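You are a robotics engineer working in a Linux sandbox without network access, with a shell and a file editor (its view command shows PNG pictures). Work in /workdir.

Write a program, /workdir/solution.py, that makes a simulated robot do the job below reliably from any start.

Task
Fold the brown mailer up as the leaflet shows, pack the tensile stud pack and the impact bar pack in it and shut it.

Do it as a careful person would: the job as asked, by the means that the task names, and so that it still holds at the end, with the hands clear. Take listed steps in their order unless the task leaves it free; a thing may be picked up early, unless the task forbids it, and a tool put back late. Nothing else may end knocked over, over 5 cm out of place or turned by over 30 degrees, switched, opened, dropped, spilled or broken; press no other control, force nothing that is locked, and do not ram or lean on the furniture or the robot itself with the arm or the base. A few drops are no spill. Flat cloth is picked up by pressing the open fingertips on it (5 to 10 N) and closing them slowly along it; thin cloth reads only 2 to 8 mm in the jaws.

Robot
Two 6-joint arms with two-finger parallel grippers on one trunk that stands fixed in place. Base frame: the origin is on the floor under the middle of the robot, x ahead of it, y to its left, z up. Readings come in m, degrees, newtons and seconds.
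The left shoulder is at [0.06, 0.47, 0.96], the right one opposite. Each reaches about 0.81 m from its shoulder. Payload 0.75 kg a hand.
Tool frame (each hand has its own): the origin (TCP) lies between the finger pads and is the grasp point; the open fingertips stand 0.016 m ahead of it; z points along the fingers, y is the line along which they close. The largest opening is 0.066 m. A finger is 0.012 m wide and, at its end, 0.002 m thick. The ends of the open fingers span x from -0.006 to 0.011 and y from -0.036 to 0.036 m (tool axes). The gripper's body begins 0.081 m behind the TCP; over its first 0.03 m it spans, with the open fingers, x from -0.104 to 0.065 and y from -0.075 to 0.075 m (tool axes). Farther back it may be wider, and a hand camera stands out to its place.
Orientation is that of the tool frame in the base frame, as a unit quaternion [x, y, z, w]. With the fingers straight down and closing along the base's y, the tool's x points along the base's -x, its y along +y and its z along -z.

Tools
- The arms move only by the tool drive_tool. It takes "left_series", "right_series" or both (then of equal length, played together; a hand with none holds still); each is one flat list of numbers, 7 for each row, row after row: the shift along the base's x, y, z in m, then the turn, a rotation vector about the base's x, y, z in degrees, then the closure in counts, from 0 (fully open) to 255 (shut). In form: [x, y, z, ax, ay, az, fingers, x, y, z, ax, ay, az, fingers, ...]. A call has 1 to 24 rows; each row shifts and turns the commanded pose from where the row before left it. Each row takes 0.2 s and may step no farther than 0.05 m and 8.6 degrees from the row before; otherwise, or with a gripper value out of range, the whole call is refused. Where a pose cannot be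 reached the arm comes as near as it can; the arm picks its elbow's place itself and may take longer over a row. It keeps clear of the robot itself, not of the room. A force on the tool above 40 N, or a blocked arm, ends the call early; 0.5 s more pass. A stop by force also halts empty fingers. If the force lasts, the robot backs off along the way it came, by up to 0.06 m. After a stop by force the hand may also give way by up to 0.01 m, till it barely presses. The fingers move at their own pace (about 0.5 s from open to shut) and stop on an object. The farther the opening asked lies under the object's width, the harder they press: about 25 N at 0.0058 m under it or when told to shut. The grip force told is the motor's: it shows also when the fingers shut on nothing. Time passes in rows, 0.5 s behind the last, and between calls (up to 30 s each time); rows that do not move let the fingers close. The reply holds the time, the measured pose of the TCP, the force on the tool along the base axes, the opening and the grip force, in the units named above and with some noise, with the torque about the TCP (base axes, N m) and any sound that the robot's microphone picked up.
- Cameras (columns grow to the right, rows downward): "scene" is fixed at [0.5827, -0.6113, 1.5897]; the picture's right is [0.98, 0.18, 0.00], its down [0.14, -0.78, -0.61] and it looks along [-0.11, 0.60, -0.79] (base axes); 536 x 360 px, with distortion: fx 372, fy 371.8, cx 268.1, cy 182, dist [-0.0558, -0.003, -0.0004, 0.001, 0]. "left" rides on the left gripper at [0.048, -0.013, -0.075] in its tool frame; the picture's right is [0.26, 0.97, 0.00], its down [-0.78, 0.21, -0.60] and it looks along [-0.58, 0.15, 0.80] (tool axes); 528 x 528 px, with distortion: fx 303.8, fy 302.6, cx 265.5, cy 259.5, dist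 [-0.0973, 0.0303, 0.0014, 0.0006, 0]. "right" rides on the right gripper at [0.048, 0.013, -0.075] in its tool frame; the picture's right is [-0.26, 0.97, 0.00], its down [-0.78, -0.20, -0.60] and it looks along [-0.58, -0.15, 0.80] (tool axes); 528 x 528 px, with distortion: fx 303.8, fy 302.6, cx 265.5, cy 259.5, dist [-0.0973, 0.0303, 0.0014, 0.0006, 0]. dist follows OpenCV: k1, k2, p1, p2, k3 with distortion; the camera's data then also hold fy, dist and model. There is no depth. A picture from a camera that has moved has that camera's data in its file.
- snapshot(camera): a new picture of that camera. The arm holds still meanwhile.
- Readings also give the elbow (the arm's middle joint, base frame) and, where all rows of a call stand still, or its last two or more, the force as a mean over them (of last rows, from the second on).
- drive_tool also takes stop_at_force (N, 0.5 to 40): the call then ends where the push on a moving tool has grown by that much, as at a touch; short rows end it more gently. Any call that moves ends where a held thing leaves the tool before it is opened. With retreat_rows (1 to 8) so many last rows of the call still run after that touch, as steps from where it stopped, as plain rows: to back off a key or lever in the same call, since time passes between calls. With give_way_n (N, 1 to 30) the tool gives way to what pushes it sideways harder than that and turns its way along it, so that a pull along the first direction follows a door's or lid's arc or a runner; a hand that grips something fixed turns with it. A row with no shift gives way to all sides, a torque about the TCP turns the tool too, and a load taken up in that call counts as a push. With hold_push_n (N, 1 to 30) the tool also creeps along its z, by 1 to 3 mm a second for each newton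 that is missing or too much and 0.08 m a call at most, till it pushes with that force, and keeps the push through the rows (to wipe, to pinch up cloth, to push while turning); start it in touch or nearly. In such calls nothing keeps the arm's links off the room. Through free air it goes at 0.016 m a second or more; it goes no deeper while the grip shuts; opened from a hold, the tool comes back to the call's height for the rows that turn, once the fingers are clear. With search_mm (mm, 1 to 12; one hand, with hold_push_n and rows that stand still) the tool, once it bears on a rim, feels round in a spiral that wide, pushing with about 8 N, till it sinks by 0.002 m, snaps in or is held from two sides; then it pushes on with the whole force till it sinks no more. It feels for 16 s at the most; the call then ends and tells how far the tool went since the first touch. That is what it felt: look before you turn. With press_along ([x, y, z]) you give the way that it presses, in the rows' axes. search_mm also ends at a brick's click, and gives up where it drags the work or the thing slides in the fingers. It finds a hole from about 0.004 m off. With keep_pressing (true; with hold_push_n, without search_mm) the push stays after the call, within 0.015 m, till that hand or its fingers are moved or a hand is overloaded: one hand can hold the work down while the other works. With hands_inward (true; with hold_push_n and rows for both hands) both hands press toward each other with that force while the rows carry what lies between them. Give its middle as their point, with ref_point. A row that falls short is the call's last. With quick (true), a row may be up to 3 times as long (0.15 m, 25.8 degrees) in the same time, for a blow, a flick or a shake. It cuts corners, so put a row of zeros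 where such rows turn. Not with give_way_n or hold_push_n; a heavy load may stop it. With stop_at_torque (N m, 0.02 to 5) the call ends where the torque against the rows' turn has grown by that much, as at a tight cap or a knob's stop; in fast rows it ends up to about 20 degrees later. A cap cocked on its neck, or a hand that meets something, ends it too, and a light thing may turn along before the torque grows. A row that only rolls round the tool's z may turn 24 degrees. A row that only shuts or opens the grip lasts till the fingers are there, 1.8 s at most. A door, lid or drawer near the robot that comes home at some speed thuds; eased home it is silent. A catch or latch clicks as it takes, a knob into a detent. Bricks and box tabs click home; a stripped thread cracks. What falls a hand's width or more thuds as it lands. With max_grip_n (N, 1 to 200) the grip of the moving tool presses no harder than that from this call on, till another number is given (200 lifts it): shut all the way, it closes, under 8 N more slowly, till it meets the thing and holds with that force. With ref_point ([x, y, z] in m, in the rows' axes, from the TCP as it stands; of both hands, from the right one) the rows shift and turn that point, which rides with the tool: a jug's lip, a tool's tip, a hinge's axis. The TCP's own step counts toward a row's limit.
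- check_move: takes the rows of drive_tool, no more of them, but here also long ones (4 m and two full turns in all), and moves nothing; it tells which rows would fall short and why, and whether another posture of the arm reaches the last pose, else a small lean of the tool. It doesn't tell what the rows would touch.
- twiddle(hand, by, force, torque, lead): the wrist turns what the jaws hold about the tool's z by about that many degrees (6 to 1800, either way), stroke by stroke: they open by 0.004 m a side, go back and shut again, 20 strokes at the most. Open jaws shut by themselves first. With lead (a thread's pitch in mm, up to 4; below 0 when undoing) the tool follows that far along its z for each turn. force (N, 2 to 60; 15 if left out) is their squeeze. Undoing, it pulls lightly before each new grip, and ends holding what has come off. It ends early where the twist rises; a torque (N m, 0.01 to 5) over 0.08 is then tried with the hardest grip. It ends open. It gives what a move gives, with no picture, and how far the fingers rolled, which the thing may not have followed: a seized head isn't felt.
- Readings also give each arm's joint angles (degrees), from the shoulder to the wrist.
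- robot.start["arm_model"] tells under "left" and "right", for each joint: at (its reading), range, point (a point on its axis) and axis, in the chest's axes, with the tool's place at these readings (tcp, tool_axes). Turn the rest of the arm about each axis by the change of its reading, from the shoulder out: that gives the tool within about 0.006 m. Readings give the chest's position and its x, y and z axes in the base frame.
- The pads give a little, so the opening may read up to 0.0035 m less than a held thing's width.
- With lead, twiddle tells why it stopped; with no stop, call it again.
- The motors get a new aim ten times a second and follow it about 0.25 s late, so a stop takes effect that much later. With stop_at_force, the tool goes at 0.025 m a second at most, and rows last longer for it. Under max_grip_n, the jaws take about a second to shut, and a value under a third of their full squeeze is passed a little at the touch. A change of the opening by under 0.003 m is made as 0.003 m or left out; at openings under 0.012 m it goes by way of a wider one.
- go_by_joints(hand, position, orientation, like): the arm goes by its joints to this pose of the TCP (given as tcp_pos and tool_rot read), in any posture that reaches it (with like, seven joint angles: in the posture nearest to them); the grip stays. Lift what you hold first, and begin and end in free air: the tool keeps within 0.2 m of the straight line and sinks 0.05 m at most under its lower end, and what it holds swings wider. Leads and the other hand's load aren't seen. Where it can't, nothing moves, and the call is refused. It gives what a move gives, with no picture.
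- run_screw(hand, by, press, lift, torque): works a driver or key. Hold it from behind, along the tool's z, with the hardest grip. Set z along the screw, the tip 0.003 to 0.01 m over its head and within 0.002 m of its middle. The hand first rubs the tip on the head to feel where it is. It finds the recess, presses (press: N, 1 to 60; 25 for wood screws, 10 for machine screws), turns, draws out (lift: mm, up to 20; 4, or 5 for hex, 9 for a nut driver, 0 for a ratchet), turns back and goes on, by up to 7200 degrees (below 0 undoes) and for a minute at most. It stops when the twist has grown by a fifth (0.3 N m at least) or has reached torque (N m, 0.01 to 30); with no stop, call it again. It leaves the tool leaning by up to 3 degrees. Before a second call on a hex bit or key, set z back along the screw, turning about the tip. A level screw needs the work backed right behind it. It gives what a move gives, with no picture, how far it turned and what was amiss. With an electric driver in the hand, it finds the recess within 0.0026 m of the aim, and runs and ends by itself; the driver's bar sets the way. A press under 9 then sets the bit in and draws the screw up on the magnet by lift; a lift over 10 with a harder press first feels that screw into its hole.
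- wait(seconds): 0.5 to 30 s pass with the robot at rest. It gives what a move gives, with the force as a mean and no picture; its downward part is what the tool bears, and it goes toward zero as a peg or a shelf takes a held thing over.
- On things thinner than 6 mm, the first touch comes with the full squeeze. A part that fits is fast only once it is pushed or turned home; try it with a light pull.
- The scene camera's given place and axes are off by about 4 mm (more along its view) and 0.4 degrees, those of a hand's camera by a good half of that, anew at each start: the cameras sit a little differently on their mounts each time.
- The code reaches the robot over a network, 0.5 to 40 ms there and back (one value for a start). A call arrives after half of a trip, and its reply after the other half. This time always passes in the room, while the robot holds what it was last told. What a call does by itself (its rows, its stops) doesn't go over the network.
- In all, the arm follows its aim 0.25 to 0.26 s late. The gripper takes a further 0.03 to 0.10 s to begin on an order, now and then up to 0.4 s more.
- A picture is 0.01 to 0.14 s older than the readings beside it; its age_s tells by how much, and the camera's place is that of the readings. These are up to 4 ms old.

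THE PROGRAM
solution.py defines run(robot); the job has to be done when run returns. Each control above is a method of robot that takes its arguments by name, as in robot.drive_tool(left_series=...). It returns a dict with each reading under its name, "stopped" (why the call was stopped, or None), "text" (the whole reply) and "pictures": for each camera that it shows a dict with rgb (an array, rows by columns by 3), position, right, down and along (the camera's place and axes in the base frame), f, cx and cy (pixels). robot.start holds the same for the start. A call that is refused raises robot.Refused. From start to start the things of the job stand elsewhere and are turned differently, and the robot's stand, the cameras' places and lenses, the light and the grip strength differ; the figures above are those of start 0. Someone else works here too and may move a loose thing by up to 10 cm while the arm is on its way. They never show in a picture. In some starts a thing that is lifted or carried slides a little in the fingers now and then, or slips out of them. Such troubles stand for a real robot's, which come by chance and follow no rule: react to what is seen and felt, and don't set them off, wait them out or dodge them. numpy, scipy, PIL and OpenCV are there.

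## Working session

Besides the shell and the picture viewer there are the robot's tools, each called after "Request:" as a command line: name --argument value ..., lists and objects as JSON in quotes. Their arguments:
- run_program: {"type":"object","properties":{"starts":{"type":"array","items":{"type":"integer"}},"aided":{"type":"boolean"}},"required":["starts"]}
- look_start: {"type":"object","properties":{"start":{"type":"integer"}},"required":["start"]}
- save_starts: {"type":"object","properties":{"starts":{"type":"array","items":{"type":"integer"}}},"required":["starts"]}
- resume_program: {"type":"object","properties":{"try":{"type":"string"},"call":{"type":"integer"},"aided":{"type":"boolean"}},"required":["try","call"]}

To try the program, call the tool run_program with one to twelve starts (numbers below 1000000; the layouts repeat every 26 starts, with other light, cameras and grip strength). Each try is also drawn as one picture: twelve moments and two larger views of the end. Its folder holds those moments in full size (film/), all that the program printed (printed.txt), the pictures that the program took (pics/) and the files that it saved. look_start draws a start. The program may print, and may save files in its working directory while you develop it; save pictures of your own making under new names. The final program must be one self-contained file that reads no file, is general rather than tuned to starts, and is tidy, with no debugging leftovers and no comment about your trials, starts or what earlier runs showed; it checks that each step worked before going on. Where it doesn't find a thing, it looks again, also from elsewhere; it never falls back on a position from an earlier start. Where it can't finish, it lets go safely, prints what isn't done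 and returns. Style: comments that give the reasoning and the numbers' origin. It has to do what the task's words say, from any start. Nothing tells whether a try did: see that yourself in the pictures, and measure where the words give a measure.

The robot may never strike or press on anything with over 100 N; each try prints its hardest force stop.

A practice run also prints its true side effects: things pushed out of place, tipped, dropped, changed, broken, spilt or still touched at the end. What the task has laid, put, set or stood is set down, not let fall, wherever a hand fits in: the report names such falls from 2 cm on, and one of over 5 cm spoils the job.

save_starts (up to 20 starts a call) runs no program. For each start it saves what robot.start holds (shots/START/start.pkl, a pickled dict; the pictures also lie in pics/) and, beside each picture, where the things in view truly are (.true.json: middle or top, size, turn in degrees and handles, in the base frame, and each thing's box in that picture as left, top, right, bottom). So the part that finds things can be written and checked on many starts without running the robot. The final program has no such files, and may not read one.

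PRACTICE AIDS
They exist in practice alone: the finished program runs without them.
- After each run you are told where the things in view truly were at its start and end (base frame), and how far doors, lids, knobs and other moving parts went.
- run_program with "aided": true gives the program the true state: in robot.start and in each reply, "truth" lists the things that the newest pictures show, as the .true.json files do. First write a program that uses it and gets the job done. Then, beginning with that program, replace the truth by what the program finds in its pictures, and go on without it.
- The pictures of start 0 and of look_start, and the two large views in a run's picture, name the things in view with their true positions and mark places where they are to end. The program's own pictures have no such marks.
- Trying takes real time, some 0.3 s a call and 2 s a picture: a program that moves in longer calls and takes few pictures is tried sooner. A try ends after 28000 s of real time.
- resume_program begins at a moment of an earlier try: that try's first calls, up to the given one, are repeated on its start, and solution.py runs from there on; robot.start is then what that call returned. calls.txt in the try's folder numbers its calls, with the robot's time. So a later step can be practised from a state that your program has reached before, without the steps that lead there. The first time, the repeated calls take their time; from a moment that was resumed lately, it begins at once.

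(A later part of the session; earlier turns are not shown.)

```bash
cd /workdir && cat src/h_packs.py
```

```text
# ----------------------------------------------------------------------------------------------------------------------
# The packs. They lie on the board at the edge of the right arm's reach, so a pack may first have to be nudged, or
# be set aside and taken anew.
# ----------------------------------------------------------------------------------------------------------------------

PADS = vec(4.5, 0, 11)  # the point of the tool that goes to a pack's middle
LEANS = np.arange(-50, 51, 5)  # of the hand along a pack
STOW = pose(DOWN, (280, -520, 1020))  # out of the scene camera's view of the bench
# The height of a pack's middle above the blank's mid-plane, by what it lies on.
ON_BOARD, IN_BOX, ON_MAT, ON_BENCH = 15.1, 9.9, 7.1, 5.1


class Pack:
    """A pack's size, the size of its label and the tint of its top, and the place that it gets in the box frame."""

    def __init__(self, name, size, label_size, tint, place):
        self.name, self.size, self.label_size, self.tint, self.place = name, size, label_size, tint, place
        self.width, self.pose = size[1], IDENTITY
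        lattice = np.meshgrid(*[np.linspace(-d / 2, d / 2, int(d / 9) + 2) for d in size])
        self.points = np.stack(lattice, -1).reshape(-1, 3)
        self.seen = self.handy = self.packed = self.doubted = False  # once it is packed, `place` is where it lies
        self.moves = self.pushes = 0

    def at(self, T):
        moved = copy.copy(self)
        moved.pose = T
        return moved

    @property
    def centre(self):
        return self.pose[:3, 3]

    @property
    def cloud(self):
        return apply(self.pose, self.points)

    @property
    def solid(self):
        return Solid(self.pose, self.size / 2)

    def label(self):
        return Label(self.pose.copy(), self.label_size, self.tint)

    def by_near_end(self):
        """The pack as if its middle lay where it can be grasped nearest to the robot."""
        towards = np.sign(self.pose[:3, 0] @ (SHOULDER['right'] - self.centre))
        return self.at(self.pose @ shift(EX * towards * min(self.size[0] / 2 - 16, 20)))


def the_packs():
    """The long pack goes along the back wall and the short one across in front of it. Both keep off the side walls,
    where the wings come down, and off the front wall, where the tuck flap does."""
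    return [Pack('tensile stud pack', vec(110, 42, 17), vec(98.5, 30.7), (.65, -1, .35), upright((0, -5, 10), 0)),
            Pack('impact bar pack', vec(62, 48, 17), vec(55.8, 35.3), (.35, .65, -1), upright((30, -19, 10), 90))]


def other_pack(cell, pack):
    return next(other for other in cell.packs if other.name != pack.name)


def lies_within(T, half_size, points):
    return (abs(apply(inverse(T), points)[..., :2]) < half_size[:2]).all(-1)


def level_gap(points, T, half_size):
    """Distances from a cuboid as seen from above."""
    return box_gap(points, T, half_size + EZ * 99)


def rest_height(cell, points):
    grounds = (cell.board, BOARD_SIZE / 2), (cell.box, (92, 60)), (cell.mat, MAT_SIZE / 2)
    return cell.box[2, 3] + np.select([lies_within(*ground, points) for ground in grounds], (ON_BOARD, IN_BOX, ON_MAT),
                                      ON_BENCH)


def view_pack(cell, pack, earlier):
    """A near, steep view of a pack, from another side than the earlier ones."""
    arm = cell.arms['right']
    T, q, cost = view_poses(cell, 'right', pack.centre, (200, 250, 300), 90)
    rays = (T @ arm.camera_mount)[:, :3, 3] - pack.centre
    far = norm(rays, axis=1)
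    cost = cost + far / 40 + (norm(rays[:, :2], axis=1) / rays[:, 2]) ** 2 * 3 + abs(q - arm.q_goal).max(1) / 50
    for camera in earlier:
        cost = cost + outside(norm(rays / far[:, None] - unit(camera.eye - pack.centre), axis=1), .4) * 25
    Hand(cell, 'right').travel(T[cost.argmin()], OPEN)
    cell.wait(STILL)
    return cell.snapshot('right')


def whereabouts(cell, pack):
    """Where to look for a pack that isn't where it was last seen: first where the scene camera suggests."""
    Hand(cell, 'right').travel(STOW)
    label, places = pack.label(), grid((230, 760, 5), (-420, 300, 5), (0, 180, 8))
    label.pose[2, 3] = cell.box[2, 3] + 12
    x, y, _ = apply(inverse(cell.mat), places * LEVEL).T
    search(label, cell.snapshot('scene'), places[(x < BENCH_END - 40) & (y < 150)], 3, 24)
    yield label.pose
    for share in (0, .5, 1):
        yield between(cell.board, cell.box, share)


def see_pack(cell, pack):
    """Finds a pack by its label. Glare hides the label in some views, so it takes others until one is convincing."""
    cameras, found, elsewhere = [], False, whereabouts(cell, pack)
    for k in range(7):
        if k > 1 and not found:
            pack.pose, pack.seen, cameras = next(elsewhere, cell.board), False, []
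        pack.pose = upright((*pack.centre[:2], rest_height(cell, pack.centre)), yaw_of(pack.pose))
        camera = view_pack(cell, pack, cameras)
        cameras.append(camera)
        check_board(cell, camera)
        label = pack.label()
        if not pack.seen or search(label, camera, places_near(label.pose, 36, 3, 36, 4), 2.5, 32) < .5:
            search(label, camera, places_near(pack.pose, 130, 4, 88, 5), 2.5, 24)
        label.pose[2, 3] = rest_height(cell, label.pose[:3, 3])
        score = search(label, camera, places_near(label.pose, 12, 1.5, 6, 2), 2.5, 32)
        share = fit(label, [camera], (5, 5, .5, .3, .3, 4), (5, 3, 2, 2))
        found = score > .3 and share > .42
        if found:
            off_centre = norm(label.pose[:2, 3] - pack.centre[:2])
            pack.pose, pack.seen = upright(label.pose[:3, 3], yaw_of(label.pose)), True
            if off_centre < 70 and share > .7 - .1 * k:
                return
    raise Setback(f'the {pack.name} was not found')


def see_at_hand(cell, pack):
    """Corrects the pose of a pack that is before or between the fingers; tells whether it was seen there."""
    label = pack.label()
    seen = fit(label, [cell.snapshot('right')], (4, 4, 1.5, 3, 3, 3), (25, 16, 10, 6, 3, 2)) > .45
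    if seen:
        pack.pose = label.pose
    return seen


def finger_room(pack, solids):
    """The least room beside the middle of a pack's long sides."""
    points = apply(pack.pose, [(x, side * pack.width / 2, 0) for x in (-12, 0, 12) for side in (1, -1)])
    return min([99] + [level_gap(points, *solid).min() for solid in solids])


def board_beside(cell, centre):
    """The board is in the fingers' way only at a pack that lies lower than its top."""
    return [] if lies_within(cell.board, BOARD_SIZE / 2, centre) else cell.low_things()[:1]


def grasp_turn(lean, tilt, flip):
    return rot(EX * tilt) @ rot(EY * lean) @ frame(-EZ, EY * flip)


SWUNG = (0, .25, .5, .75, 1, 1)  # how much of its turn a carried pack has made at each point of its path


def brushing_cost(cell, pack, path, swing):
    """How near the carried pack itself comes to the card."""
    card = card_points(cell.box, cell.angles)
    stations = [upright(point, yaw_of(pack.pose) + swing * share) for point, share in zip(path, SWUNG)]
    gap = min(box_gap(card, between(A, B, share), pack.size / 2).min(initial=99)
              for A, B in zip(stations, stations[1:]) for share in np.linspace(0, 1, 5))
    return penalty(dict(pack=gap - 4))


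def carry_way(cell, pack, goal, path, gape):
    """Takes a pack across its width, carries it level along the path and sets it on the goal; in the base frame."""
    swing = wrap(yaw_of(goal) - yaw_of(pack.pose), 180)
    choices = vec(*[(lean, tilt, flip, swing + half_turn) for lean in LEANS for tilt in (-8, -4, 0, 4, 8)
                    for flip in (1, -1) for half_turn in (-180, 0, 180) if abs(swing + half_turn) < 200])
    leans, tilts, _, swings = choices.T
    lying = rot(EZ * yaw_of(pack.pose))
    taking = np.array([lying @ grasp_turn(lean, tilt, flip) for lean, tilt, flip, _ in choices])
    holding = np.array([lying @ grasp_turn(lean, 0, flip) for lean, _, flip, _ in choices])  # the pads right the pack
    setting = spin(EZ, swings) @ holding

    def at(point, turns, opening=pack.width, beside=(), **options):
        return Waypoint(point, turns, opening, PADS, things=[*cell.tall_things(), *beside], world=True, **options)

    grasp, place = pack.centre + np.outer(abs(tilts) / 8, EZ * 1.5) - EZ * .5, goal[:3, 3] - EZ * .5
    brushing = {swing: brushing_cost(cell, pack, path, swing) for swing in set(swings)}
    cost = (leans / 25) ** 2 + (tilts / 4) ** 2 + (swings / 150) ** 2 + [brushing[swing] for swing in swings]
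    way = [at(grasp, taking, OPEN, back=75), at(grasp, taking, OPEN, back=30),
           at(grasp, taking, gape, board_beside(cell, pack.centre), cost=cost),
           at(grasp + EZ * min(25, path[0][2] - pack.centre[2]), taking)]
    way += [at(point, spin(EZ, swings * share) @ holding) for point, share in zip(path, SWUNG)]
    return way + [at(place + EZ * 8, setting), at(place, setting, pack.width + 7),
                  at(place + EZ * 24, setting, pack.width + 7)]


def plan_carry(cell, pack, goal, path, others):
    loose = [other.solid for other in others if not other.packed]
    gape = OPEN if finger_room(pack, loose + board_beside(cell, pack.centre)) > 25 else pack.width + 10
    route = plan_rigid(cell, 'right', carry_way(cell, pack, goal, path, gape), None, [one.cloud for one in others])
    route.cost += 2 * BLOCKED * (finger_room(pack, loose) < 10)
    return route


def carrying_path(pack, via, goal):
    return np.vstack([np.linspace(pack.centre, via, 6)[1:], goal[:3, 3]]) * LEVEL


def plan_packing(cell, pack, others):
    """A pack may slip out, so it is carried over the bench as far as can be, and low until it is near the walls."""
    goal, options = cell.box @ pack.place, []
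    for via in ((190, -20), (190, 30), (150, 20), (110, 10)):
        path = carrying_path(pack, apply(cell.box, (*via, 0)), goal) + EZ * cell.box[2, 3]
        near = level_gap(path, cell.box, vec(BASE_X, BASE_Y, 0))
        path[:, 2] += np.interp(np.minimum(near, np.r_[near[1:], 0] + 35), (70, 150), (85, 45))
        options.append((outside(apply(inverse(cell.mat), path)[:, 1], BENCH_EDGE + 30).mean(), path))
    best = np.inf, None
    for risk, path in sorted(options, key=lambda option: option[0]):
        if best[0] < risk + 40:
            break
        route = plan_carry(cell, pack, goal, path, others)
        best = min(best, (route.cost + risk, route), key=lambda option: option[0])
        if route.cost > 3 * BLOCKED:  # no other path will mend that
            break
    return best[1]


def carry(cell, pack, route):
    """Checks the pack before the grasp, after the lift and before it is set down, as it may slide in the fingers."""
    hand, arm, planned = Hand(cell, 'right'), cell.arms['right'], pack.pose
    hand.arrive(route[:2])
    if not see_at_hand(cell, pack) and not pack.doubted:  # if it fails anew after another look, it is only glare
        pack.doubted = True
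        raise Setback(f'the {pack.name} is not where it was seen')
    off = shift((pack.pose - planned)[:3, 3] * LEVEL)
    pack.pose, pack.doubted = off @ planned, False
    need(distance(off, IDENTITY) < 10, f'the {pack.name} has moved')
    if route[2].opening < OPEN:
        hand.grip(route[2].opening, 2)
    hand.move(off @ route[2].pose, speed=80, free=True)
    hand.settle()
    need(distance(arm.pose, arm.goal) < 7, f'the fingers do not get round the {pack.name}')

    def held():
        return abs(arm.opening - pack.width) < 5

    def seat_now():
        pack.pose = arm.pose @ seat
        need(held(), f'the {pack.name} has slipped out')
        see_at_hand(cell, pack)
        return inverse(arm.pose) @ pack.pose

    hand.pinch(16)
    need(held(), f'the {pack.name} is not in the fingers')
    across = arm.pose[:3, 1] * LEVEL  # the jaws have centred it
    seat = inverse(arm.pose) @ shift(across * (across @ (arm.pose - pack.pose)[:3, 3])) @ pack.pose
    cell.carrying = True
    try:
        hand.move(off @ route[3].pose, speed=60, free=True)
        seat = seat_now()
        hand.move(*[station.pose for station in route[4:10]], speed=120, free=True)
        hand.settle()
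        seat = seat_now()
        if len(cell.latched) == 2:
            glance(cell, 'left')
        along = pack.pose[:3, 0] * LEVEL
        slid = (route[11].pose @ (seat - inverse(route[2].pose) @ planned))[:3, 3] @ along
        amend = shift(-along * np.clip(slid, -12, 12))
        hand.move(amend @ route[9].pose, amend @ route[10].pose, speed=70)
        need(arm.miss < 13, f'the {pack.name} is caught on its way down')
        arm.learn()
        hand.move(amend @ route[11].pose, speed=20, hold=1)
    except Setback:
        hand.grip(0, 2)
        if held():  # it goes back to where it came from
            k = 3 + np.argmin([distance(station.pose, arm.pose) for station in route[3:10]])
            hand.move(*[station.pose for station in route[k:3:-1]], off @ route[3].pose, off @ route[2].pose, speed=60)
        raise
    finally:
        cell.carrying = False
        pack.pose = upright(apply(arm.pose, seat[:3, 3]), yaw_of(arm.pose @ seat))
    hand.release(pack.width + 7)
    hand.move(amend @ route[12].pose, speed=40, free=True)
    hand.move(hand.pose_at(hand.aim + EZ * 70), free=True)
    pack.moves += 1


def overhang(turns, normal, depth):
    """How far shut fingers, their lowest corner `depth` under an edge, reach towards it from their tip at the edge's
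    height; and the height of that corner above the tip."""
    corners, edges = turns @ TIP_CORNERS.T, turns @ FINGER_EDGES.T
    lowest = corners[:, 2].min(1)
    rise = (lowest + depth)[:, None] - corners[:, 2]
    reach = -normal @ corners - np.minimum(0, (normal @ edges) * rise / np.maximum(edges[:, 2], .15))
    return np.where(rise > 0, reach, -99).max(1), lowest


def push_way(cell, point, normal, motion, deepest, down):
    """Shut fingers push a thing at a point of its upper edge through a motion (a pose for each share of it)."""
    turns = turns_within(62)

    def at(share, gap=0, up=0):
        X = motion(share)
        facing = X[:3, :3] @ normal
        depth = np.interp(turns[:, :, 2] @ facing, (.4, .8), (deepest, 5))
        reach, lowest = overhang(turns, facing, depth)
        return Waypoint(apply(X, point) + np.outer(reach + gap, facing) + np.outer(up - depth - lowest, EZ), turns,
                        things=cell.tall_things(), cost=(1 + turns[:, 2, 2]) * 3, world=True,
                        force=(-down * EZ - 1.5 * facing) @ cell.box[:3, :3] * (gap == 0))

    return [at(0, 1, 55), at(0, 4, 16), at(0, 4), *map(at, (0, .25, .5, .75, 1)), at(1, 3, 16), at(1, 1, 55)]


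def push_along(cell, route):
    hand = Hand(cell, 'right')
    hand.arrive(route[:2])
    for stations, speed in ((route[2:4], 20), (route[4:-2], 30), (route[-2:], 60)):
        hand.follow(stations, speed)


class Nudge:
    """A push on one side of a pack near a corner. By the friction under it, the pack turns about a point beyond its
< truncated lines 314-339 >
... * pack.size[2] / 2
        self.direction, self.far = direction, far

    def motion(self, share=1.):
        return shift(self.direction * self.far * share)

    def way(self, cell):
        turns, pressing, drawing = turns_within(56), -EZ * self.press, (self.direction * .3 - EZ) * self.press
        return [Waypoint(apply(self.motion(share), self.point) + EZ * up, turns, normal=-EZ, things=cell.tall_things(),
                         cost=(1 + turns[:, 2, 2]) * 3, world=True, force=force @ cell.box[:3, :3])
                for share, up, force in ((0, 55, ZERO), (0, 12, ZERO), (0, 0, ZERO), (0, 0, pressing), (.2, 0, drawing),
                                         (1, 0, drawing), (1, 0, ZERO), (1, 16, ZERO), (1, 55, ZERO))]


def nudges_of(pack):
    home = unit((SHOULDER['right'] - pack.centre) * LEVEL)
    return ([Nudge(pack, axis, side, end, *amount) for axis in (0, 1) for side in (1, -1) for end in (1, -1)
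             for amount in ((12, 25), (22, 42), (32, 60), (45, 75))]
            + [Drag(pack, rot(EZ * bearing) @ home, far) for bearing in range(-90, 91, 30) for far in (25, 45, 70)])


Move = namedtuple('Move', 'kind pack route goal cost')


def free_places(cell, pack, points, yaws, solids):
    """Which of these places have room for the pack, well inside the bench's edges and wholly on or off the board."""
    top = pack.points[pack.points[:, 2] > 5] @ np.swapaxes(spin(EZ, yaws), 1, 2) + points[:, None]
    level = (lies_within(cell.board, BOARD_SIZE / 2 - 20, points)
             | (level_gap(top, cell.board, BOARD_SIZE / 2).min(1) > 8))
    x, y, _ = apply(inverse(cell.mat), points).T
    return (level & (y > BENCH_EDGE + 25) & (y < 100) & (x < BENCH_END - 40)
            & np.all([level_gap(top, *solid).min(1) > 0 for solid in solids], 0))


def beyond_reach(pack):
    """By how much a pack lies too far out to be grasped. The hand reaches farthest where it can lean along the pack."""
    out = (pack.centre - SHOULDER['right']) * LEVEL
    return norm(out) + 120 * (unit(out) @ pack.pose[:3, 1]) ** 2 - 728


def best_nudge(cell, pack):
    """The nudge or drag that does most to bring a pack within reach and away from the other, or None."""
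    other = other_pack(cell, pack)

    def trouble(moved):
        pairs = () if other.packed else ((moved, other), (other, moved))
        return (max(beyond_reach(moved), -60) + 2 * outside(norm((moved.centre - SHOULDER['right'])[:2]), high=700)
                + sum(3 * outside(finger_room(a, [b.solid]), 24) for a, b in pairs))

    options, best = [], None
    for nudge in nudges_of(pack):
        moved = pack.at(nudge.motion() @ pack.pose)
        free = free_places(cell, pack, moved.centre[None], vec(yaw_of(moved.pose)), [(cell.box, vec(110, 70, 0))])[0]
        if free and abs(rest_height(cell, moved.centre) - moved.centre[2]) < 5 and trouble(moved) < trouble(pack) - 8:
            gap = min(box_gap(apply(nudge.motion(share), pack.cloud), *other.solid).min() for share in (.5, 1))
            options.append((trouble(moved) + nudge.effort + 2 * outside(gap, 0), nudge))
    for merit, nudge in sorted(options, key=lambda option: option[0]):
        if best and merit > best[0]:
            break
        route = plan_turning(cell, 'right', nudge.way(cell), (), [other.cloud], 15)
        merit += route.cost / 3 + 25 * (route.cost > BLOCKED)
        if all(cell.arms['right'].reaches(station.pose) for station in route) and (not best or merit < best[0]):
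            best = merit, Move('nudge', pack, route, nudge.motion() @ pack.pose, route.cost)


def as_built(cell):
    """The cell as it will be when the packs go in."""
    if len(cell.latched) == 2:
        return cell
    later = copy.copy(cell)
    later.box = cell.lying_at(378, 51, -85)
    later.angles = {**dict.fromkeys(CREASES, 90.), **dict.fromkeys(('tuck',) + WINGS, 0.), 'lid': -20.}
    return later


def mailer_solids(cell):
    if cell.angles['back'] < 60:
        return []
    lid = cell.box @ pose(rot(EX * (cell.angles['back'] + cell.angles['lid'])), (0, BASE_Y, WALL_HEIGHT))
    return [Solid(cell.box, vec(100, 63, 60)), Solid(lid @ shift(EY * 86), vec(137, 86, 2))]


def grasp_costs(cell, points, yaws, things, tilts=(0,)):
    """The cost of each lean and flip of the grasp, for a pack at each of these places."""
    R = spin(EZ, yaws)[:, None] @ [grasp_turn(lean, tilt, flip) for lean in LEANS for flip in (1, -1) for tilt in tilts]
    T = poses(R, points[:, None] - R @ PADS + EZ * 10).reshape(-1, 4, 4)
    cost, near = np.full(len(T), 999.), cell.arms['right'].chain.postures(T)[3] > 15
    if near.any():
        cost[near] = penalty(margins(cell, 'right', T[near], OPEN, avoid=(), things=things)[0])
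    return (cost.reshape(len(points), -1, len(tilts)) + (vec(*tilts) / 4) ** 2).min(2) + np.repeat((LEANS / 35) ** 2, 2)


def setting_costs(cell, pack):
    """The cost of each lean and flip of the grasp where the pack is set down in the box."""
    goal = cell.box @ pack.place
    turns = [goal[:3, :3] @ grasp_turn(lean, 0, flip) for lean in LEANS for flip in (1, -1)]
    card = np.vstack([card_points(cell.box, cell.angles), other_pack(cell, pack).cloud])
    T = Waypoint(goal[:3, 3], turns, tip=PADS).T
    return penalty(margins(cell, 'right', T, pack.width + 7, card, avoid=(), things=())[0])


def lane(pack):
    """The room that the hand needs where it has to lean far to reach a pack."""
    home, far = (SHOULDER['right'] - pack.centre) * LEVEL, np.interp(beyond_reach(pack), (-50, -20), (0, 1))
    return Solid(pose(frame(EZ, home), pack.centre + unit(home) * 70 * far), vec(45, 80, 0) * far)


def with_finger_room(pack, longer=0.):
    return Solid(pack.pose, pack.size / 2 + (8 + longer, 22, 0))


def spare_places(cell, pack, offset, solids):
    """Places (points, yaws) for the point of a pack that lies `offset` from its middle, out of the way of these solids
    and of the mailer's flaps now and later; and the cost of each grasp there once the mailer is built."""
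    later, places = as_built(cell), grid((380, 671, 15), (-380, -59, 15), (0, 180, 20))
    places = places[norm(places[:, :2] - SHOULDER['right'][:2], axis=1) < 650]
    points, yaws = places * LEVEL, places[:, 2]
    points[:, 2] = rest_height(cell, points)
    solids = [*solids, (cell.box, vec(125, 85, 0)), (later.box @ shift(EY * 130), vec(150, 110, 0))]
    if later is not cell:
        solids += [(cell.box, vec(245, 145, 0)), (later.box, vec(255, 95, 0))]
    offsets = spin(EZ, yaws) @ offset
    free = np.all([free_places(cell, pack, points + offsets * sign, yaws, solids) for sign in (1, -1)], 0)
    for i in np.flatnonzero(free):
        free[i] = finger_room(pack.at(upright(points[i], yaws[i])), board_beside(cell, points[i])) > 22
    costs = [grasp_costs(cell, points[some], yaws[some], mailer_solids(later))
             for some in np.array_split(np.flatnonzero(free), free.sum() // 150 + 1) if len(some)]
    return points[free], yaws[free], np.vstack([np.zeros((0, 2 * len(LEANS))), *costs])


def joint_cost(there, elsewhere):
    """The cost of the best grasp that serves at both ends. Half a turn of the pack reverses the order of the grasps."""
    return np.minimum((there + elsewhere).min(1), (there + elsewhere[::-1]).min(1))


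def places_aside(cell, pack, held):
    """The best places that the pack can be carried to now by the point `held`, and from there into the box later."""
    later, other = as_built(cell), other_pack(cell, pack)

    def onward(costs, one):
        setting = setting_costs(later, one)
        return np.minimum(joint_cost(costs, setting - setting.min()), 40)

    offset = apply(inverse(pack.pose), held.centre)
    points, yaws, there = spare_places(cell, pack, offset, [with_finger_room(other), lane(other)])
    here = grasp_costs(cell, held.centre[None], vec(yaw_of(held.pose)), mailer_solids(cell), (-8, -4, 0, 4, 8))[0]
    total = joint_cost(there, here) + onward(there, pack) + norm(points - held.centre, axis=1) / 60
    if not (other.handy or other.packed):  # the bench is small, so a good place has to be left for the other pack
        *left_over, costs = spare_places(cell, other, ZERO, [])
        costs = onward(costs, other)
        for i, place in enumerate(zip(points, yaws)):
            taken = with_finger_room(pack.at(upright(*place)), norm(offset) + 5)
            total[i] += costs[free_places(cell, other, *left_over, [taken])].min(initial=40)
    for _ in range(6):
        if total.min(initial=np.inf) < 150:
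            i = total.argmin()
            yield upright(points[i], yaws[i])
            total[i] = np.inf
            total += 3 * (yaws == yaws[i])


def best_aside(cell, pack, cost_after):
    """The move aside after which the pack is best off, and that cost."""
    held, best = pack.by_near_end() if beyond_reach(pack) > -5 else pack, (np.inf, None)
    for goal in places_aside(cell, pack, held):
        path = carrying_path(held, goal[:3, 3], goal) + EZ * (max(goal[2, 3], pack.centre[2]) + 24)
        route = plan_carry(cell, held, goal, path, [other_pack(cell, pack)])
        if route.cost < 80:
            move = Move('aside', pack, route, goal, route.cost)
            best = min(best, (cost_after(pack.at(goal)), move), key=lambda option: option[0])
        if best[0] < 45:
            break
    return best


def choose_move(cell, pack):
    """The next thing to do so that the pack gets into the box."""
    later, other = as_built(cell), other_pack(cell, pack)
    in_the_way = [other] if later is cell or pack is cell.packs[0] else []  # the first pack will be gone by then
    route = plan_packing(later, pack, in_the_way)
    direct = Move('in', pack, route, later.box @ pack.place, route.cost)
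    if direct.cost < (BLOCKED if pack.moves > 1 else 70 if later is cell else 45):
        return direct
    after, aside = best_aside(cell, pack, lambda moved: plan_packing(later, moved, in_the_way).cost)
    if after < min(direct.cost - 10, BLOCKED):
        return aside
    if direct.cost < BLOCKED:
        return direct
    crowded = not other.packed and finger_room(pack, [other.solid]) < 10
    nudged = [pack, other] if crowded else [pack] * bool(beyond_reach(pack) > -60)
    nudge = min(filter(None, [best_nudge(cell, one) for one in nudged]), key=lambda move: move.cost, default=None)
    hemmed_in = not other.packed and distance(pack.pose, other.pose) < 160
    if hemmed_in and other.moves < 2 and not (nudge and nudge.cost < BLOCKED):
        clearing = best_aside(cell, other, lambda moved: 0)[1]
        if clearing:
            return clearing
    return nudge if nudge and nudge.cost < 2 * BLOCKED else aside if aside and pack.moves < 3 else direct


def push_to_back(cell, pack):
    """There is no room for a finger between a pack and the wall, so the long pack is set down in the middle, and two
    fingers side by side slide it squarely against the back wall."""
    hand, T = Hand(cell, 'right'), inverse(cell.box) @ pack.pose
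    x, askew = np.clip(T[0, 3], -25, 25), wrap(yaw_of(T), 180)
    y = T[1, 3] - (pack.width / 2 + 24 * abs(sin(askew))) / cos(askew)
    turns = np.array([rot(EX * lean) @ rot(EY * tilt) @ frame(-EZ, EX * flip)
                      for lean in range(-20, 31, 5) for tilt in (-4, 0, 4) for flip in (1, -1)])
    way = [Waypoint((x, *point), turns, 44, normal=EY, cost=(turns[:, 0, 2] * 20) ** 2, things=cell.tall_things())
           for point in ((y - 3, 90), (y - 6, 36), (y - 6, 9), (16, 9), (5, 40), (0, 90))]
    route = hand.plan(way, most_turn=20)
    hand.arrive(route[:1])
    glance(cell, 'left')
    hand.follow(route[1:3], 80, free=True)
    hand.settle()
    hand.follow(route[3:4], 25, hold=1)
    hand.follow(route[4:], free=True)
    pack.pose = cell.box @ shift((x, 38, IN_BOX))
    pack.pushes += 1


def fetch(cell, pack):
    """Packs a pack if the mailer is ready for it; before that, only brings it to where it can be taken then."""
    ready, other, other_stirred = len(cell.latched) == 2, other_pack(cell, pack), True
    if ready:
        look(cell, hands=['left'])  # that hand stays where it can watch the mailer
        if other.packed:
            other.pose = cell.box @ other.place
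    else:
        Hand(cell, 'left').park()
    for _ in range(7):
        see_pack(cell, pack)
        if ready and lies_within(cell.box, (96, 67), pack.cloud).all():
            if pack is not cell.packs[0] or pack.pushes > 2 or apply(inverse(cell.box), pack.cloud)[:, 1].min() > 12.5:
                glance(cell, 'left')
                pack.packed, pack.place = True, inverse(cell.box) @ pack.pose
                return
            push_to_back(cell, pack)
            continue
        if other_stirred and not other.packed:
            see_pack(cell, other)
        move = choose_move(cell, pack)
        need(move.cost < 2 * BLOCKED, f'the {pack.name} cannot be reached')
        if move.kind == 'nudge':
            push_along(cell, move.route)
            move.pack.pose = move.goal
        elif move.kind == 'in' and not ready:
            pack.handy = True
            return
        else:
            carry(cell, move.pack, move.route)
        other_stirred = move.kind == 'nudge' or move.pack is other


BOARD_PUSH = 33  # well under the 50 mm that the board may end out of its place


def folding_room(board):
    """How far the board stays from the mailer's open sides at the places where it is folded."""
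    places = vec((345, 185, -62), (360, 70, -86))
    return level_gap(laid(places, *footprint(dict(back=85, front=85))), board, BOARD_SIZE / 2).min()


def push_board(cell, merit, far):
    """Pushes the board by the middle of that side whose shift has most merit. Returns the shift."""
    normal, half = max(((cell.board[:3, k] * sign, BOARD_SIZE[k] / 2) for k in (0, 1) for sign in (1, -1)),
                       key=lambda side: merit(-side[0] * far))
    Hand(cell, 'left').park()
    way = push_way(cell, cell.board[:3, 3] + normal * half, normal, lambda share: shift(-normal * far * share), 5.5, 0)
    push_along(cell, Hand(cell, 'right').plan(way, most_turn=15, extra=[pack.cloud for pack in cell.packs]))
    cell.board = shift(-normal * far) @ cell.board
    return -normal * far


def make_room(cell):
    pushed = push_board(cell, lambda way: folding_room(shift(way) @ cell.board),
                        BOARD_PUSH - distance(cell.board, cell.board_home))
    cell.board_pushed = cell.board_pushed + pushed
    for pack in cell.packs:
        pack.pose = shift(pushed) @ pack.pose
        see_pack(cell, pack)
    look(cell, slack=40)


def restore_board(cell):
    """Undoes the push that made room, if the board has since got near the limit."""
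    for name in HANDS:
        Hand(cell, name).park()
    check_board(cell, cell.snapshot('scene'))
    if cell.board_pushed.any() and distance(cell.board, cell.board_home) > 42:
        push_board(cell, lambda way: -way @ cell.board_pushed, norm(cell.board_pushed))
        Hand(cell, 'right').park()
```

```bash
cd /workdir && for d in runs/1[01]*; do [ -f $d/log.txt ] || continue; if grep -q "===== make room" $d/log.txt; then n=${d##*start}; echo "## $d layout $((n%26)) $(tail -1 $d/printed.txt | cut -c1-60)"; sed -n '/MARK make room/,/\(DONE\|SKIPPED\) make room/p' $d/log.txt | grep "push_along.*push_board\|see imp\|=====" | grep -v "travel\|arrive" | sed 's/push_along[^ ]* //; s/.*board \[/   board [/' | cut -c1-110; grep -B8 "MARK make room" $d/log.txt | grep "see imp" | sed 's/.*board \[/   before [/'; fi; done | tail -150
```

```text
## runs/112_start169 layout 13 The mailer is folded, packed and shut.
===== make room call 84 t 167
90 r [342.9  42.1   2.9] e[ 1.2 -0.8  1.8] F[-0.7  3.  -2.4] w0
91 r [340.2  75.3   1.6] e[ 1.  -0.4  0.5] F[-0.2  0.6  1. ] w0
92 r [337.9  75.8  59.6] e[-1.4  1.   3.5] F[-0.1  2.  -4.3] w0
   board [ 558. -152.   28.] ('TRUE', array([ 575., -198.,  756.]), 27.0, 0)
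   before [ 528. -166.   27.] ('TRUE', array([ 545., -214.,  756.]), 26.0, 0)
## runs/112_start172 layout 16 The mailer is folded, packed and shut.
===== make room call 84 t 162
92 r [238.5 -13.3   4.6] e[1.9 0.3 2.2] F[ 0.9 -2.1  0.1] w0
93 r [267.4 -18.7   3.2] e[-2.1  0.8  1.1] F[ 1.8 -1.4 -0.8] w0
94 r [269.2 -18.7  57.3] e[0.7 0.7 0.2] F[-0.2 -0.5 -0.4] w0
   board [548. -69. 143.] ('TRUE', array([575., -30., 756.]), 143.0, 0)
   before [518. -54. 135.] ('TRUE', array([550., -20., 756.]), 135.0, 0)
## runs/112_start174 layout 18 Stopped: there is no room for the left hand. Not done: raise
===== make room call 84 t 168
92 r [257.6  44.5   9.3] e[0.5 0.3 5.1] F[ 1.5 -1.  -0.2] w0
93 r [294.3  51.3   7.8] e[5.3 2.8 5.2] F[ 0.6 -1.6 -0.3] w0
94 r [287.3  48.6  56. ] e[ 0.   0.3 -1.1] F[-0.  -0.6  1.5] w0
   board [525. -37.  53.] ('TRUE', array([516., -36., 756.]), -122.0, 0)
   before [543. -51.  53.] ('TRUE', array([484., -13., 756.]), -127.0, 0)
## runs/113_start180 layout 24 The mailer is folded, packed and shut.
===== make room call 79 t 161
85 r [ 245.  -109.3    4.1] e[3.5 1.  0.6] F[ 1.6  3.1 -2.6] w0
86 r [ 271.4 -107.     6.9] e[-3.1  2.4  3.4] F[ 2.8  2.  -4. ] w0
87 r [ 273.  -109.6   58.9] e[-0.5 -0.2  0.4] F[ 0.8  2.6 -2.3] w0
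   board [557. -37. 147.] None
   before [538. -19. 153.] None
## runs/113_start185 layout 3 The mailer is folded, packed and shut.
===== make room call 90 t 186
98 r [241.3 -16.    3. ] e[ 3.7 -0.4 -0. ] F[ 0.7  2.2 -1.2] w0
99 r [272.  -13.2   6.1] e[-0.1  1.1  2.8] F[ 1.7 -3.6 -0.8] w0
100 r [269.5 -14.6  55.8] e[-1.1 -0.2 -2.5] F[0.2 0.4 0.4] w0
   board [574. -75. 137.] None
   before [554. -55. 136.] None
## runs/113_start187 layout 5 The mailer is folded, packed and shut.
===== make room call 84 t 180
91 r [302.6  90.6   3.3] e[ 1.5 -1.4 -0.3] F[ 0.6 -3.6  2. ] w0
92 r [322.2  70.6   7. ] e[2.3 1.4 4.8] F[ 0.5 -3.3 -0.4] w0
93 r [320.   69.1  57.3] e[ 0.4 -0.5 -0.7] F[-0.1 -0.   0.4] w0
   board [564. -75.  83.] None
===== make room call 108 t 214
115 r [302.1  89.5   2.4] e[ 0.3 -1.1 -1.1] F[1. 1. 0.] w0
116 r [320.3  68.5   8.9] e[-1.7  2.2  5.8] F[ 1.6  1.1 -6.6] w0
117 r [320.5  66.6  56.7] e[-0.2 -1.2 -1.8] F[ 0.  -0.   0.6] w0
   board [559. -93.  80.] None
   before [565. -73.  83.] None
## runs/115_start195 layout 13 The mailer is folded, packed and shut.
===== make room call 84 t 164
90 r [342.   43.    1.4] e[-0.3  0.2  0.3] F[-0.3  2.2 -1.3] w0
91 r [338.6  75.    2.2] e[-1.  -0.7  1.1] F[ 0.   2.3 -1.1] w0
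92 r [339.2  74.   57.2] e[-0.5 -0.7  1.1] F[ 0.4 -1.4  1.2] w0
   board [ 558. -153.   23.] None
   before [ 527. -166.   27.] None
## runs/115_start198 layout 16 The mailer is folded, packed and shut.
===== make room call 82 t 164
90 r [236.  -15.6   2.7] e[-0.8 -0.7  0.3] F[ 2.   2.8 -3.2] w0
91 r [269.4 -21.3   2.4] e[-0.2 -0.5  0.3] F[ 1.8  1.  -1.5] w0
92 r [269.5 -16.   62. ] e[0.8 4.6 4.9] F[-0.2 -1.2 -2.1] w0
   board [545. -75. 140.] None
   before [518. -55. 136.] None
## runs/115_start200 layout 18 Stopped: there is no room at the front wall. Not done: raise
===== make room call 83 t 157
92 r [236.7  42.1   6.3] e[4.8 2.9 3. ] F[ 0.7 -2.   1.2] w0
93 r [270.2  45.   10.3] e[4.8 1.5 6.3] F[ 0.6 -0.6 -0.8] w0
94 r [263.7  42.8  58. ] e[-0.7 -0.6 -0.9] F[ 0.3 -3.   1.4] w0
   board [530. -43.  53.] None
===== make room call 106 t 195
110 r [243.2  42.5   6. ] e[2.8 1.8 3.2] F[ 1.1 -1.2 -0.8] w0
111 r [269.5  45.7   8. ] e[4.9 1.9 5.2] F[ 0.5  1.1 -1.8] w0
112 r [262.   44.2  58.3] e[-1.6  0.5  0.5] F[ 0.1  5.4 -4.8] w0
   board [533. -45.  53.] None
   before [523. -38.  53.] None
```

```bash
cd /workdir && cat src/b_robot.py
```

```text
# ----------------------------------------------------------------------------------------------------------------------
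# The arms
# ----------------------------------------------------------------------------------------------------------------------

HANDS = ('left', 'right')
OTHER = {'left': 'right', 'right': 'left'}
SHOULDER = {'left': vec(60, 470, 960), 'right': vec(60, -470, 960)}
JOINTS = [0, 1, 3, 4, 5, 6]  # of the seven joints in the readings, the third never moves
OPEN = 66.
TIP = vec(4.5, 0, 16)  # the middle between the fingertips, in the tool frame
DOWN = frame(-EZ, EY)
PARK = {'left': pose(DOWN, (330, 300, 1020)), 'right': pose(DOWN, (330, -300, 1020))}  # out of the scene camera's way

# The servos act as springs with dry friction. These figures per joint are fitted to how far the joints trail their aim.
STIFFNESS = vec(1.45, 4.6, 4.3, .5, 1.25, .2)  # N m per degree
SAG = vec(0, .118, .132, .36, .36, 0)  # degrees per N m of the links' weight
FRICTION = vec(.305, .219, .391, .111, .096, .324)  # degrees of lag without load
LOAD_FRICTION = vec(0, .4, .11, .3, .26, 0)  # more degrees of lag for each degree of sag
SERVO_NOISE = vec(.09, .1, .15, .2, .17, .22)  # degrees that this model leaves unexplained


def closure_for(opening):
    return float(np.clip(255 * (1 - opening / OPEN), 0, 255))


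class Chain:
    """An arm's kinematics, from robot.start['arm_model']."""

    def __init__(self, model, chest):
        self.zero = np.array(model['at'])[JOINTS]
        self.limits = np.array(model['range'])[JOINTS]
        self.points = np.array(model['point'])[JOINTS] * 1000 + chest
        self.axes = np.array([unit(model['axis'][j]) for j in JOINTS])
        self.tool = pose(nearest_rotation(np.array(model['tool_axes']).T), np.array(model['tcp']) * 1000 + chest)

    def moved(self, T):
        chain = copy.copy(self)
        chain.points, chain.axes, chain.tool = apply(T, self.points), self.axes @ T[:3, :3].T, T @ self.tool
        return chain

    def links(self, q):
        """The tool's pose, and a point on and the direction of each joint's axis."""
        T, points, axes = IDENTITY, [], []
        for point, axis, angle in zip(self.points, self.axes, q - self.zero):
            points.append(apply(T, point))
            axes.append(T[:3, :3] @ axis)
            T = T @ about(point, axis * angle)
        return T @ self.tool, np.array(points), np.array(axes)

    def pose(self, q):
        return self.links(q)[0]

    def jacobian(self, q):
        T, points, axes = self.links(q)
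        return T, np.vstack([np.radians(np.cross(axes, T[:3, 3] - points).T), axes.T])

    def levers(self, q, point):
        """Each joint's torque (N m) for a newton along x, y and z at a point of the tool."""
        T, points, axes = self.links(q)
        return np.cross(axes, apply(T, point) - points) / 1000

    def weight_torques(self, q):
        """Upper arm, forearm and hand count as point masses of 0.8, 1.11 and 1.12 kg."""
        T, points, axes = self.links(q)
        upper = unit(points[2] - points[1])
        masses = ((points[1] + 226 * upper - 24 * np.cross(axes[1], upper), .8, 1),
                  (points[2] + (points[4] - points[2]) * .49, 1.11, 2), (apply(T, (0, 0, -106)), 1.12, 5))
        return sum((np.cross(centre - points, -EZ * 9.81e-3 * mass) * axes).sum(1) * (np.arange(6) <= last_joint)
                   for centre, mass, last_joint in masses)

    def solve(self, target, q):
        """The joint angles near q that reach the target, and the error that is left."""
        for _ in range(60):
            T, J = self.jacobian(q)
            error = difference(T, target)
            if abs(error).max() < 1e-3:
                break
            step = np.linalg.solve(J.T @ J + 1e-4 * np.eye(6), J.T @ error)
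            q = q + step / max(1, abs(step).max() / 15)
        return q, abs(error).max()

    def postures(self, T):
        """Closed form for many tool poses at once: joint angles, wrist and elbow points, and the reach to spare."""
        tool, points, axes = self.links(np.zeros(6))
        shoulder, ahead = points[1], np.cross(axes[1], EZ)
        upper, fore = points[2] - shoulder, points[4] - points[2]
        a, b = norm(upper), norm(fore)
        wrist = T[:, :3, :3] @ apply(inverse(tool), points[4]) + T[:, :3, 3]
        d = wrist - shoulder
        azimuth = np.degrees(np.arctan2(d @ axes[1], d @ ahead))
        level = np.hypot(d @ axes[1], d @ ahead)
        span, dip = np.hypot(level, d[:, 2]), np.arctan2(-d[:, 2], level)
        upper_dip = dip - np.arccos(np.clip((span ** 2 + a * a - b * b) / (2 * span * a), -1, 1))
        fore_dip = dip + np.arccos(np.clip((span ** 2 + b * b - a * a) / (2 * span * b), -1, 1))
        upper_turn = np.degrees(upper_dip - np.arctan2(-upper[2], upper @ ahead))
        fore_turn = np.degrees(fore_dip - np.arctan2(-fore[2], fore @ ahead))
        waist = spin(EZ, azimuth)
        E = np.column_stack([axes[3], axes[4], np.cross(axes[3], axes[4])])
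        M = E.T @ np.swapaxes(waist @ spin(axes[1], fore_turn), 1, 2) @ T[:, :3, :3] @ tool[:3, :3].T @ E
        roll_pitch_roll = np.degrees([np.arctan2(M[:, 1, 0], -M[:, 2, 0]), np.arccos(np.clip(M[:, 0, 0], -1, 1)),
                                      np.arctan2(M[:, 0, 1], M[:, 0, 2])])
        q = np.column_stack([azimuth * axes[0][2], upper_turn, fore_turn - upper_turn, *roll_pitch_roll])
        elbow = shoulder + a * (np.cos(upper_dip)[:, None] * (waist @ ahead) - np.sin(upper_dip)[:, None] * EZ)
        return q, wrist, elbow, a + b - span

    def posture(self, T):
        return self.postures(T[None])[0][0]


class Arm:
    """One arm. The joints are commanded ahead of their goal by what sag, friction and a wanted push will take."""

    def __init__(self, hand, start):
        self.hand = hand
        self.nominal = self.chain = Chain(start['arm_model'][hand], np.array(start['chest position']) * 1000)
        self.offset = np.zeros(6)  # true joint angles less their readings; `chain` and `offset` get calibrated
        self.read(start)
        self.camera = Camera(start['pictures'][hand])
        self.camera_mount = inverse(self.reported) @ self.camera.pose
        self.sent = self.command = self.reported  # the robot's commanded pose now, and after the rows being built
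        self.q_goal, self.closure = self.q, 0
        self.point, self.push = TIP, ZERO  # the point of the tool at work, and the force that it is to exert
        self.pinching = False
        self.adrift = False  # whether `sent` has become uncertain
        # A Kalman filter for each joint follows its bias (degrees) and its friction (a factor on the model's).
        self.servo = np.c_[np.zeros(6), np.ones(6)]
        self.servo_cov = np.tile(np.diag([.2, .25]) ** 2, (6, 1, 1))
        self.friction = FRICTION
        self.q_stuck = self.q  # where each joint last came to rest
        self.direction, self.stroke, self.travelled = np.zeros(6), np.zeros(6), 0.

    def read(self, reply):
        """Takes in the readings. The joint angles are rounded, so the finer pose reading refines them."""
        R = Rotation.from_quat(reply[self.hand + '_tool_rot']).as_matrix()
        self.reported = pose(R, np.array(reply[self.hand + '_tcp_pos']) * 1000)
        q = np.array(reply[self.hand + '_joint angles'])[JOINTS]
        T, J = self.nominal.jacobian(q)
        weight = vec(10, 10, 10, 15, 15, 15)  # one over the readings' steps, like the 30 of the joints below
        J = J * weight[:, None]
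        self.q = q + np.linalg.solve(J.T @ J + 30 ** 2 * np.eye(6), J.T @ (difference(T, self.reported) * weight))
        self.opening, self.squeeze = reply[self.hand + '_grip_width'] * 1000, reply[self.hand + '_grip_force']

    @property
    def pose(self):
        return self.chain.pose(self.q + self.offset)

    @property
    def goal(self):
        return self.chain.pose(self.q_goal + self.offset)

    @property
    def goal_opening(self):
        return OPEN * (1 - self.closure / 255)

    @property
    def miss(self):
        return norm(apply(self.pose, TIP) - apply(self.goal, TIP))

    @property
    def force(self):
        """The force exerted, from the joints' deflection. Each joint counts by how well its friction is known."""
        weight = 1 / (STIFFNESS * vec(.15, .5, .4, .3, .25, .3))
        levers = self.chain.levers(self.q + self.offset, self.point) * weight[:, None]
        return self.push + np.linalg.lstsq(levers, STIFFNESS * (self.q_goal - self.q) * weight, rcond=None)[0]

    def reaches(self, T):
        q, _, _, spare = self.chain.postures(T[None])
        return spare[0] > 2 and not outside(q[0] - self.offset, *(self.chain.limits + (.2, -.2)).T).any()

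    def row_to_pose(self, T):
        q, error = self.chain.solve(T, self.q_goal + self.offset)
        q = q - self.offset
        need(error < .5 and not outside(q, *self.chain.limits.T).any(), f'the {self.hand} arm cannot reach there')
        return self.row_to_joints(q)

    def row_to_joints(self, q):
        """Friction opposes each joint's last motion, so this keeps track of its direction."""
        step = q - self.q_stuck
        moves = abs(step) > (.03, .03, .04, .1, .1, .2)
        direction = np.where(moves, np.sign(step), self.direction)
        self.stroke = np.where(direction == self.direction, self.stroke, 0) + abs(step) * moves
        self.direction, self.q_stuck = direction, np.where(moves, q, self.q_stuck)
        self.travelled += abs(q - self.q_goal)[:5].max()
        self.q_goal = q
        return self.row()

    def row(self):
        """The commanded pose and closure that bring about the present goal and push."""
        q = self.q_goal + self.offset
        give = self.chain.levers(q, self.point) @ self.push / STIFFNESS
        sag = -SAG * self.chain.weight_torques(q)
        self.friction = self.direction * (FRICTION + LOAD_FRICTION * abs(sag + give * SAG * STIFFNESS))
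        self.command = self.nominal.pose(self.q_goal + sag + self.servo[:, 0] + self.friction * self.servo[:, 1] + give)
        return self.same_row()

    def same_row(self):
        return self.command, self.closure

    def halt(self):
        """At a stop the robot drops its command and holds the arm where it is."""
        self.sent = self.nominal.pose(self.q - SAG * self.chain.weight_torques(self.q + self.offset))
        self.adrift = True

    def rest(self):
        self.q_goal = self.q_stuck = self.q
        self.push, self.stroke, self.command = ZERO, np.zeros(6), self.sent

    def learn(self):
        """Updates the servo model after a move through free air."""
        self.adrift |= bool(self.miss > 14 or abs(self.servo[:, 0]).max() > 1.5)  # more than friction explains
        if not self.adrift:
            self.servo_cov[:, 0, 0] += min(self.travelled, 60) * .0005 + .0002  # the bias changes with the posture
            self.travelled = 0.
            for j in np.flatnonzero(self.stroke > .3):  # only a joint that has broken loose shows its friction
                H, P = vec(1, self.friction[j]), self.servo_cov[j]
                gain = P @ H / (H @ P @ H + SERVO_NOISE[j] ** 2)
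                self.servo[j] += gain * np.clip(self.q_goal[j] - self.q[j], -.8, .8)
                P -= np.outer(gain, H @ P)
        self.q_stuck, self.stroke = self.q, np.zeros(6)

    def anchor(self, T):
        """Starts afresh from a commanded pose that is known exactly."""
        self.sent, self.adrift = T, False
        self.rest()
        self.servo[:, 0] = self.servo_cov[:, 0] = self.servo_cov[:, :, 0] = 0
        self.servo_cov[:, 0, 0] = .2 ** 2


# ----------------------------------------------------------------------------------------------------------------------
# The robot and what it knows of its workplace
# ----------------------------------------------------------------------------------------------------------------------

BENCH_HEIGHT = 741.4  # of the blank's mid-plane, as a first guess for the calibration
MAT_SIZE = vec(400, 400)
BOARD_SIZE = vec(150, 200, 10)
BENCH_EDGE, BENCH_END = -235, 600  # y and x of the bench's edges from the middle of the mat, which is square to them
ROWS_PER_CALL, ROW_SHIFT, ROW_TURN, ROW_TIME = 24, 49., 8.5, .2  # just within the limits of drive_tool

Goal = namedtuple('Goal', 'pose force opening', defaults=(None, None))  # a force is in the box frame; None keeps it
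Solid = namedtuple('Solid', 'pose half_size')


class Cell:
    def __init__(self, robot):
        self.robot = robot
        self.arms = {hand: Arm(hand, robot.start) for hand in HANDS}
        self.scene_correction = IDENTITY  # leads from the scene camera's given pose to its calibrated one
        self.box = upright((0, 0, BENCH_HEIGHT), 0)
        self.angles = dict.fromkeys(CREASES, 0.)
        self.mat = self.board = self.board_home = None  # poses of their top faces
        self.board_pushed = ZERO
        self.packs = []
        self.latched = set()  # the sides whose tabs are home, by their hands
        self.clicks = 0
        self.tab_presses = 0
        self.lid_pressed = False
        self.holder = None  # the hand that holds the mailer while the other works, and its downward push
        self.carrying = False
        # After a stop by force the step goes on more gently, after a row that fell short with wider margins.
        self.ease, self.wariness = 1., 0

    def lying_at(self, x, y, yaw):
        return upright((x, y, self.box[2, 3]), yaw)

    def angles_with(self, changes):
        return {**self.angles, **changes}

    def tall_things(self):
        """The leaflet's stand rises from just behind the mat and leans back by 25 degrees."""
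        if self.mat is None:
            return []
        return [Solid(self.mat @ pose(rot(-25 * EX), (0, 216, 0)) @ shift((0, 50, 148)), vec(300, 50, 150))]

    def low_things(self):
        if self.board is None:
            return []
        board = Solid(self.board @ shift(-EZ * BOARD_SIZE / 2), BOARD_SIZE / 2)
        return [board] + [pack.solid for pack in self.packs if pack.seen and not pack.packed]

    def call(self, control, **arguments):
        reply = getattr(self.robot, control)(**arguments)
        if 'left_tcp_pos' in reply:
            for arm in self.arms.values():
                arm.read(reply)
        self.clicks += sum(line.count('click') for line in reply['text'].split('\n') if line.startswith('heard'))
        return reply

    def wait(self, seconds):
        self.call('wait', seconds=seconds)

    def drive(self, rows, **options):
        """Plays each hand's rows (commanded pose, closure), cut into steps and calls of the allowed size."""
        paths = {hand: [(self.arms[hand].sent, 0)] for hand in rows}
        length = 0
        for row in zip(*rows.values()):
            steps = np.array([difference(path[-1][0], T) for path, (T, _) in zip(paths.values(), row)])
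            parts = int(max(norm(steps[:, :3], axis=1).max() / ROW_SHIFT, norm(steps[:, 3:], axis=1).max() / ROW_TURN))
            parts += 1
            length += parts
            for path, (T, closure) in zip(paths.values(), row):
                path += [(between(path[-1][0], T, (k + 1) / parts), closure) for k in range(parts)]
        for first in range(0, length, ROWS_PER_CALL):
            last = min(first + ROWS_PER_CALL, length)
            series = {hand + '_series': self.series(path[first:last + 1]) for hand, path in paths.items()}
            reply = self.call('drive_tool', **series, **options)
            for hand, path in paths.items():
                self.arms[hand].sent = path[last][0]
            left_over = self.after_stop(reply, paths, first, length) or self.after_shortfall(reply, paths, first)
            if left_over:
                return self.drive(left_over, **options)

    @staticmethod
    def series(path):
        return [float(x) for (A, _), (B, closure) in zip(path, path[1:])
                for x in (*(difference(A, B) / (1000, 1000, 1000, 1, 1, 1)).round(7), closure)]

    def after_stop(self, reply, paths, first, length):
        """Card that slides out from between the jaws also stops a call; then the remaining rows are returned."""
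        reason = reply['stopped']
        if not reason:
            return None
        for arm in self.arms.values():
            arm.halt()
        if 'held thing' in reason and not self.carrying:
            k = min(first + int(re.search(r'row (\d+)', reason)[1]) + 1, length)
            return {hand: paths[hand][k:] if hand in paths else [arm.same_row()] * (length + 1 - k)
                    for hand, arm in self.arms.items()}
        for arm in self.arms.values():
            arm.rest()
        self.ease = max(.7, self.ease * .87)
        raise Setback(reason.split(';')[0])

    def after_shortfall(self, reply, paths, first):
        """A row that falls short ends its call. Near a joint limit that is slight, and the remaining rows follow."""
        shortfalls = re.findall(r'(left|right) hand out of reach[^(]*\(row (\d+): ([^;]*); '
                                r'short by ([\d.]+) m and ([\d.]+) deg', reply['text'])
        if not shortfalls:
            return None
        k = first + int(shortfalls[0][1])
        for hand, path in paths.items():
            self.arms[hand].sent = path[k][0]
        slight = True
        for hand, _, why, metres, degrees in shortfalls:
            arm = self.arms[hand]
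            back = difference(arm.sent, paths[hand][k - 1][0])
            way, turn = (v * min(1, most / (norm(v) + 1e-9))
                         for v, most in ((back[:3], float(metres) * 1000), (back[3:], float(degrees))))
            arm.sent, arm.adrift = pose(rot(turn) @ arm.sent[:3, :3], arm.sent[:3, 3] + way), True
            slight &= 'posture' in why and float(metres) < .004 and float(degrees) < 7
        if slight:
            return {hand: path[k + 1:] for hand, path in paths.items()}
        for hand in paths:
            self.arms[hand].rest()
        self.wariness = min(self.wariness + 6, 12)
        raise Setback('a row fell short: ' + shortfalls[0][2])

    def move(self, goals, speed=150., turn=30., hold=0, free=False):
        """Moves each hand's working point straight from goal to goal. `free` says that it ends touching nothing."""
        rows = {hand: [] for hand in goals}
        for leg in zip(*goals.values()):
            legs = [(self.arms[hand], self.arms[hand].goal, goal) for hand, goal in zip(goals, leg)]
            seconds = max(max(norm(apply(goal.pose, TIP) - apply(start, TIP)) / speed,
                              norm(difference(start, goal.pose)[3:]) / turn) for _, start, goal in legs)
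            count = max(1, int(np.ceil(seconds / ROW_TIME - 1e-6)))
            for arm, start, goal in legs:
                push, closure, point = arm.push, arm.closure, shift(arm.point)
                for share in np.arange(1, count + 1) / count:
                    if goal.force is not None:
                        arm.push = push + share * (self.box[:3, :3] @ goal.force - push)
                    if goal.opening is not None:
                        arm.closure = closure + share * (closure_for(goal.opening) - closure)
                    T = between(start @ point, goal.pose @ point, share) @ inverse(point)
                    rows[arm.hand].append(arm.row_to_pose(T))
                    if self.holder and self.holder[0] not in goals:
                        # The holder takes up most of the sideways push, and the mat's friction the rest.
                        holder = self.arms[self.holder[0]]
                        holder.push = -EZ * self.holder[1] - .7 * arm.push * LEVEL
                        rows.setdefault(holder.hand, []).append(holder.row())
        self.drive({hand: row + [self.arms[hand].same_row()] * hold for hand, row in rows.items()})
        if free:
            for hand in goals:
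                self.arms[hand].learn()

    def anchor(self, hand):
        """Rows are relative, so a doubt about the commanded pose stays until go_by_joints sets it outright."""
        arm = self.arms[hand]
        here = arm.reported
        for way in (EZ * 15, -here[:3, 2] * 30, (EZ + unit(SHOULDER[hand] - here[:3, 3])) * 30):
            T = shift(way) @ here
            try:
                self.call('go_by_joints', hand=hand, position=(T[:3, 3] / 1000).tolist(),
                          orientation=Rotation.from_matrix(T[:3, :3]).as_quat().tolist(),
                          like=np.insert(arm.q, 2, 0).tolist())
            except self.robot.Refused:
                continue
            return arm.anchor(T)

    def hand_camera(self, hand, T, opening=OPEN):
        """A hand's camera with the tool at T, and what hides its view."""
        arm, other = self.arms[hand], self.arms[OTHER[hand]]
        camera = copy.copy(arm.camera)
        camera.hand, camera.pose = hand, T @ arm.camera_mount
        camera.clear_pixels = pixels_beside_fingers(camera, T, opening)
        camera.blockers = swept_balls(other, [(other.pose, other.opening)])
        return camera

    def snapshot(self, name):
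        picture = self.call('snapshot', camera=name)['pictures'][name]
        if name in self.arms:
            arm = self.arms[name]
            camera = self.hand_camera(name, arm.pose, arm.opening)
            camera.q = arm.q
        else:
            camera = Camera(picture)
            camera.pose = self.scene_correction @ camera.pose
            camera.blockers = np.vstack([swept_balls(arm, [(arm.pose, arm.opening)]) for arm in self.arms.values()])
        camera.image = cv2.GaussianBlur(picture['rgb'].astype(np.float32), (0, 0), .7)  # against the grain
        return camera
```

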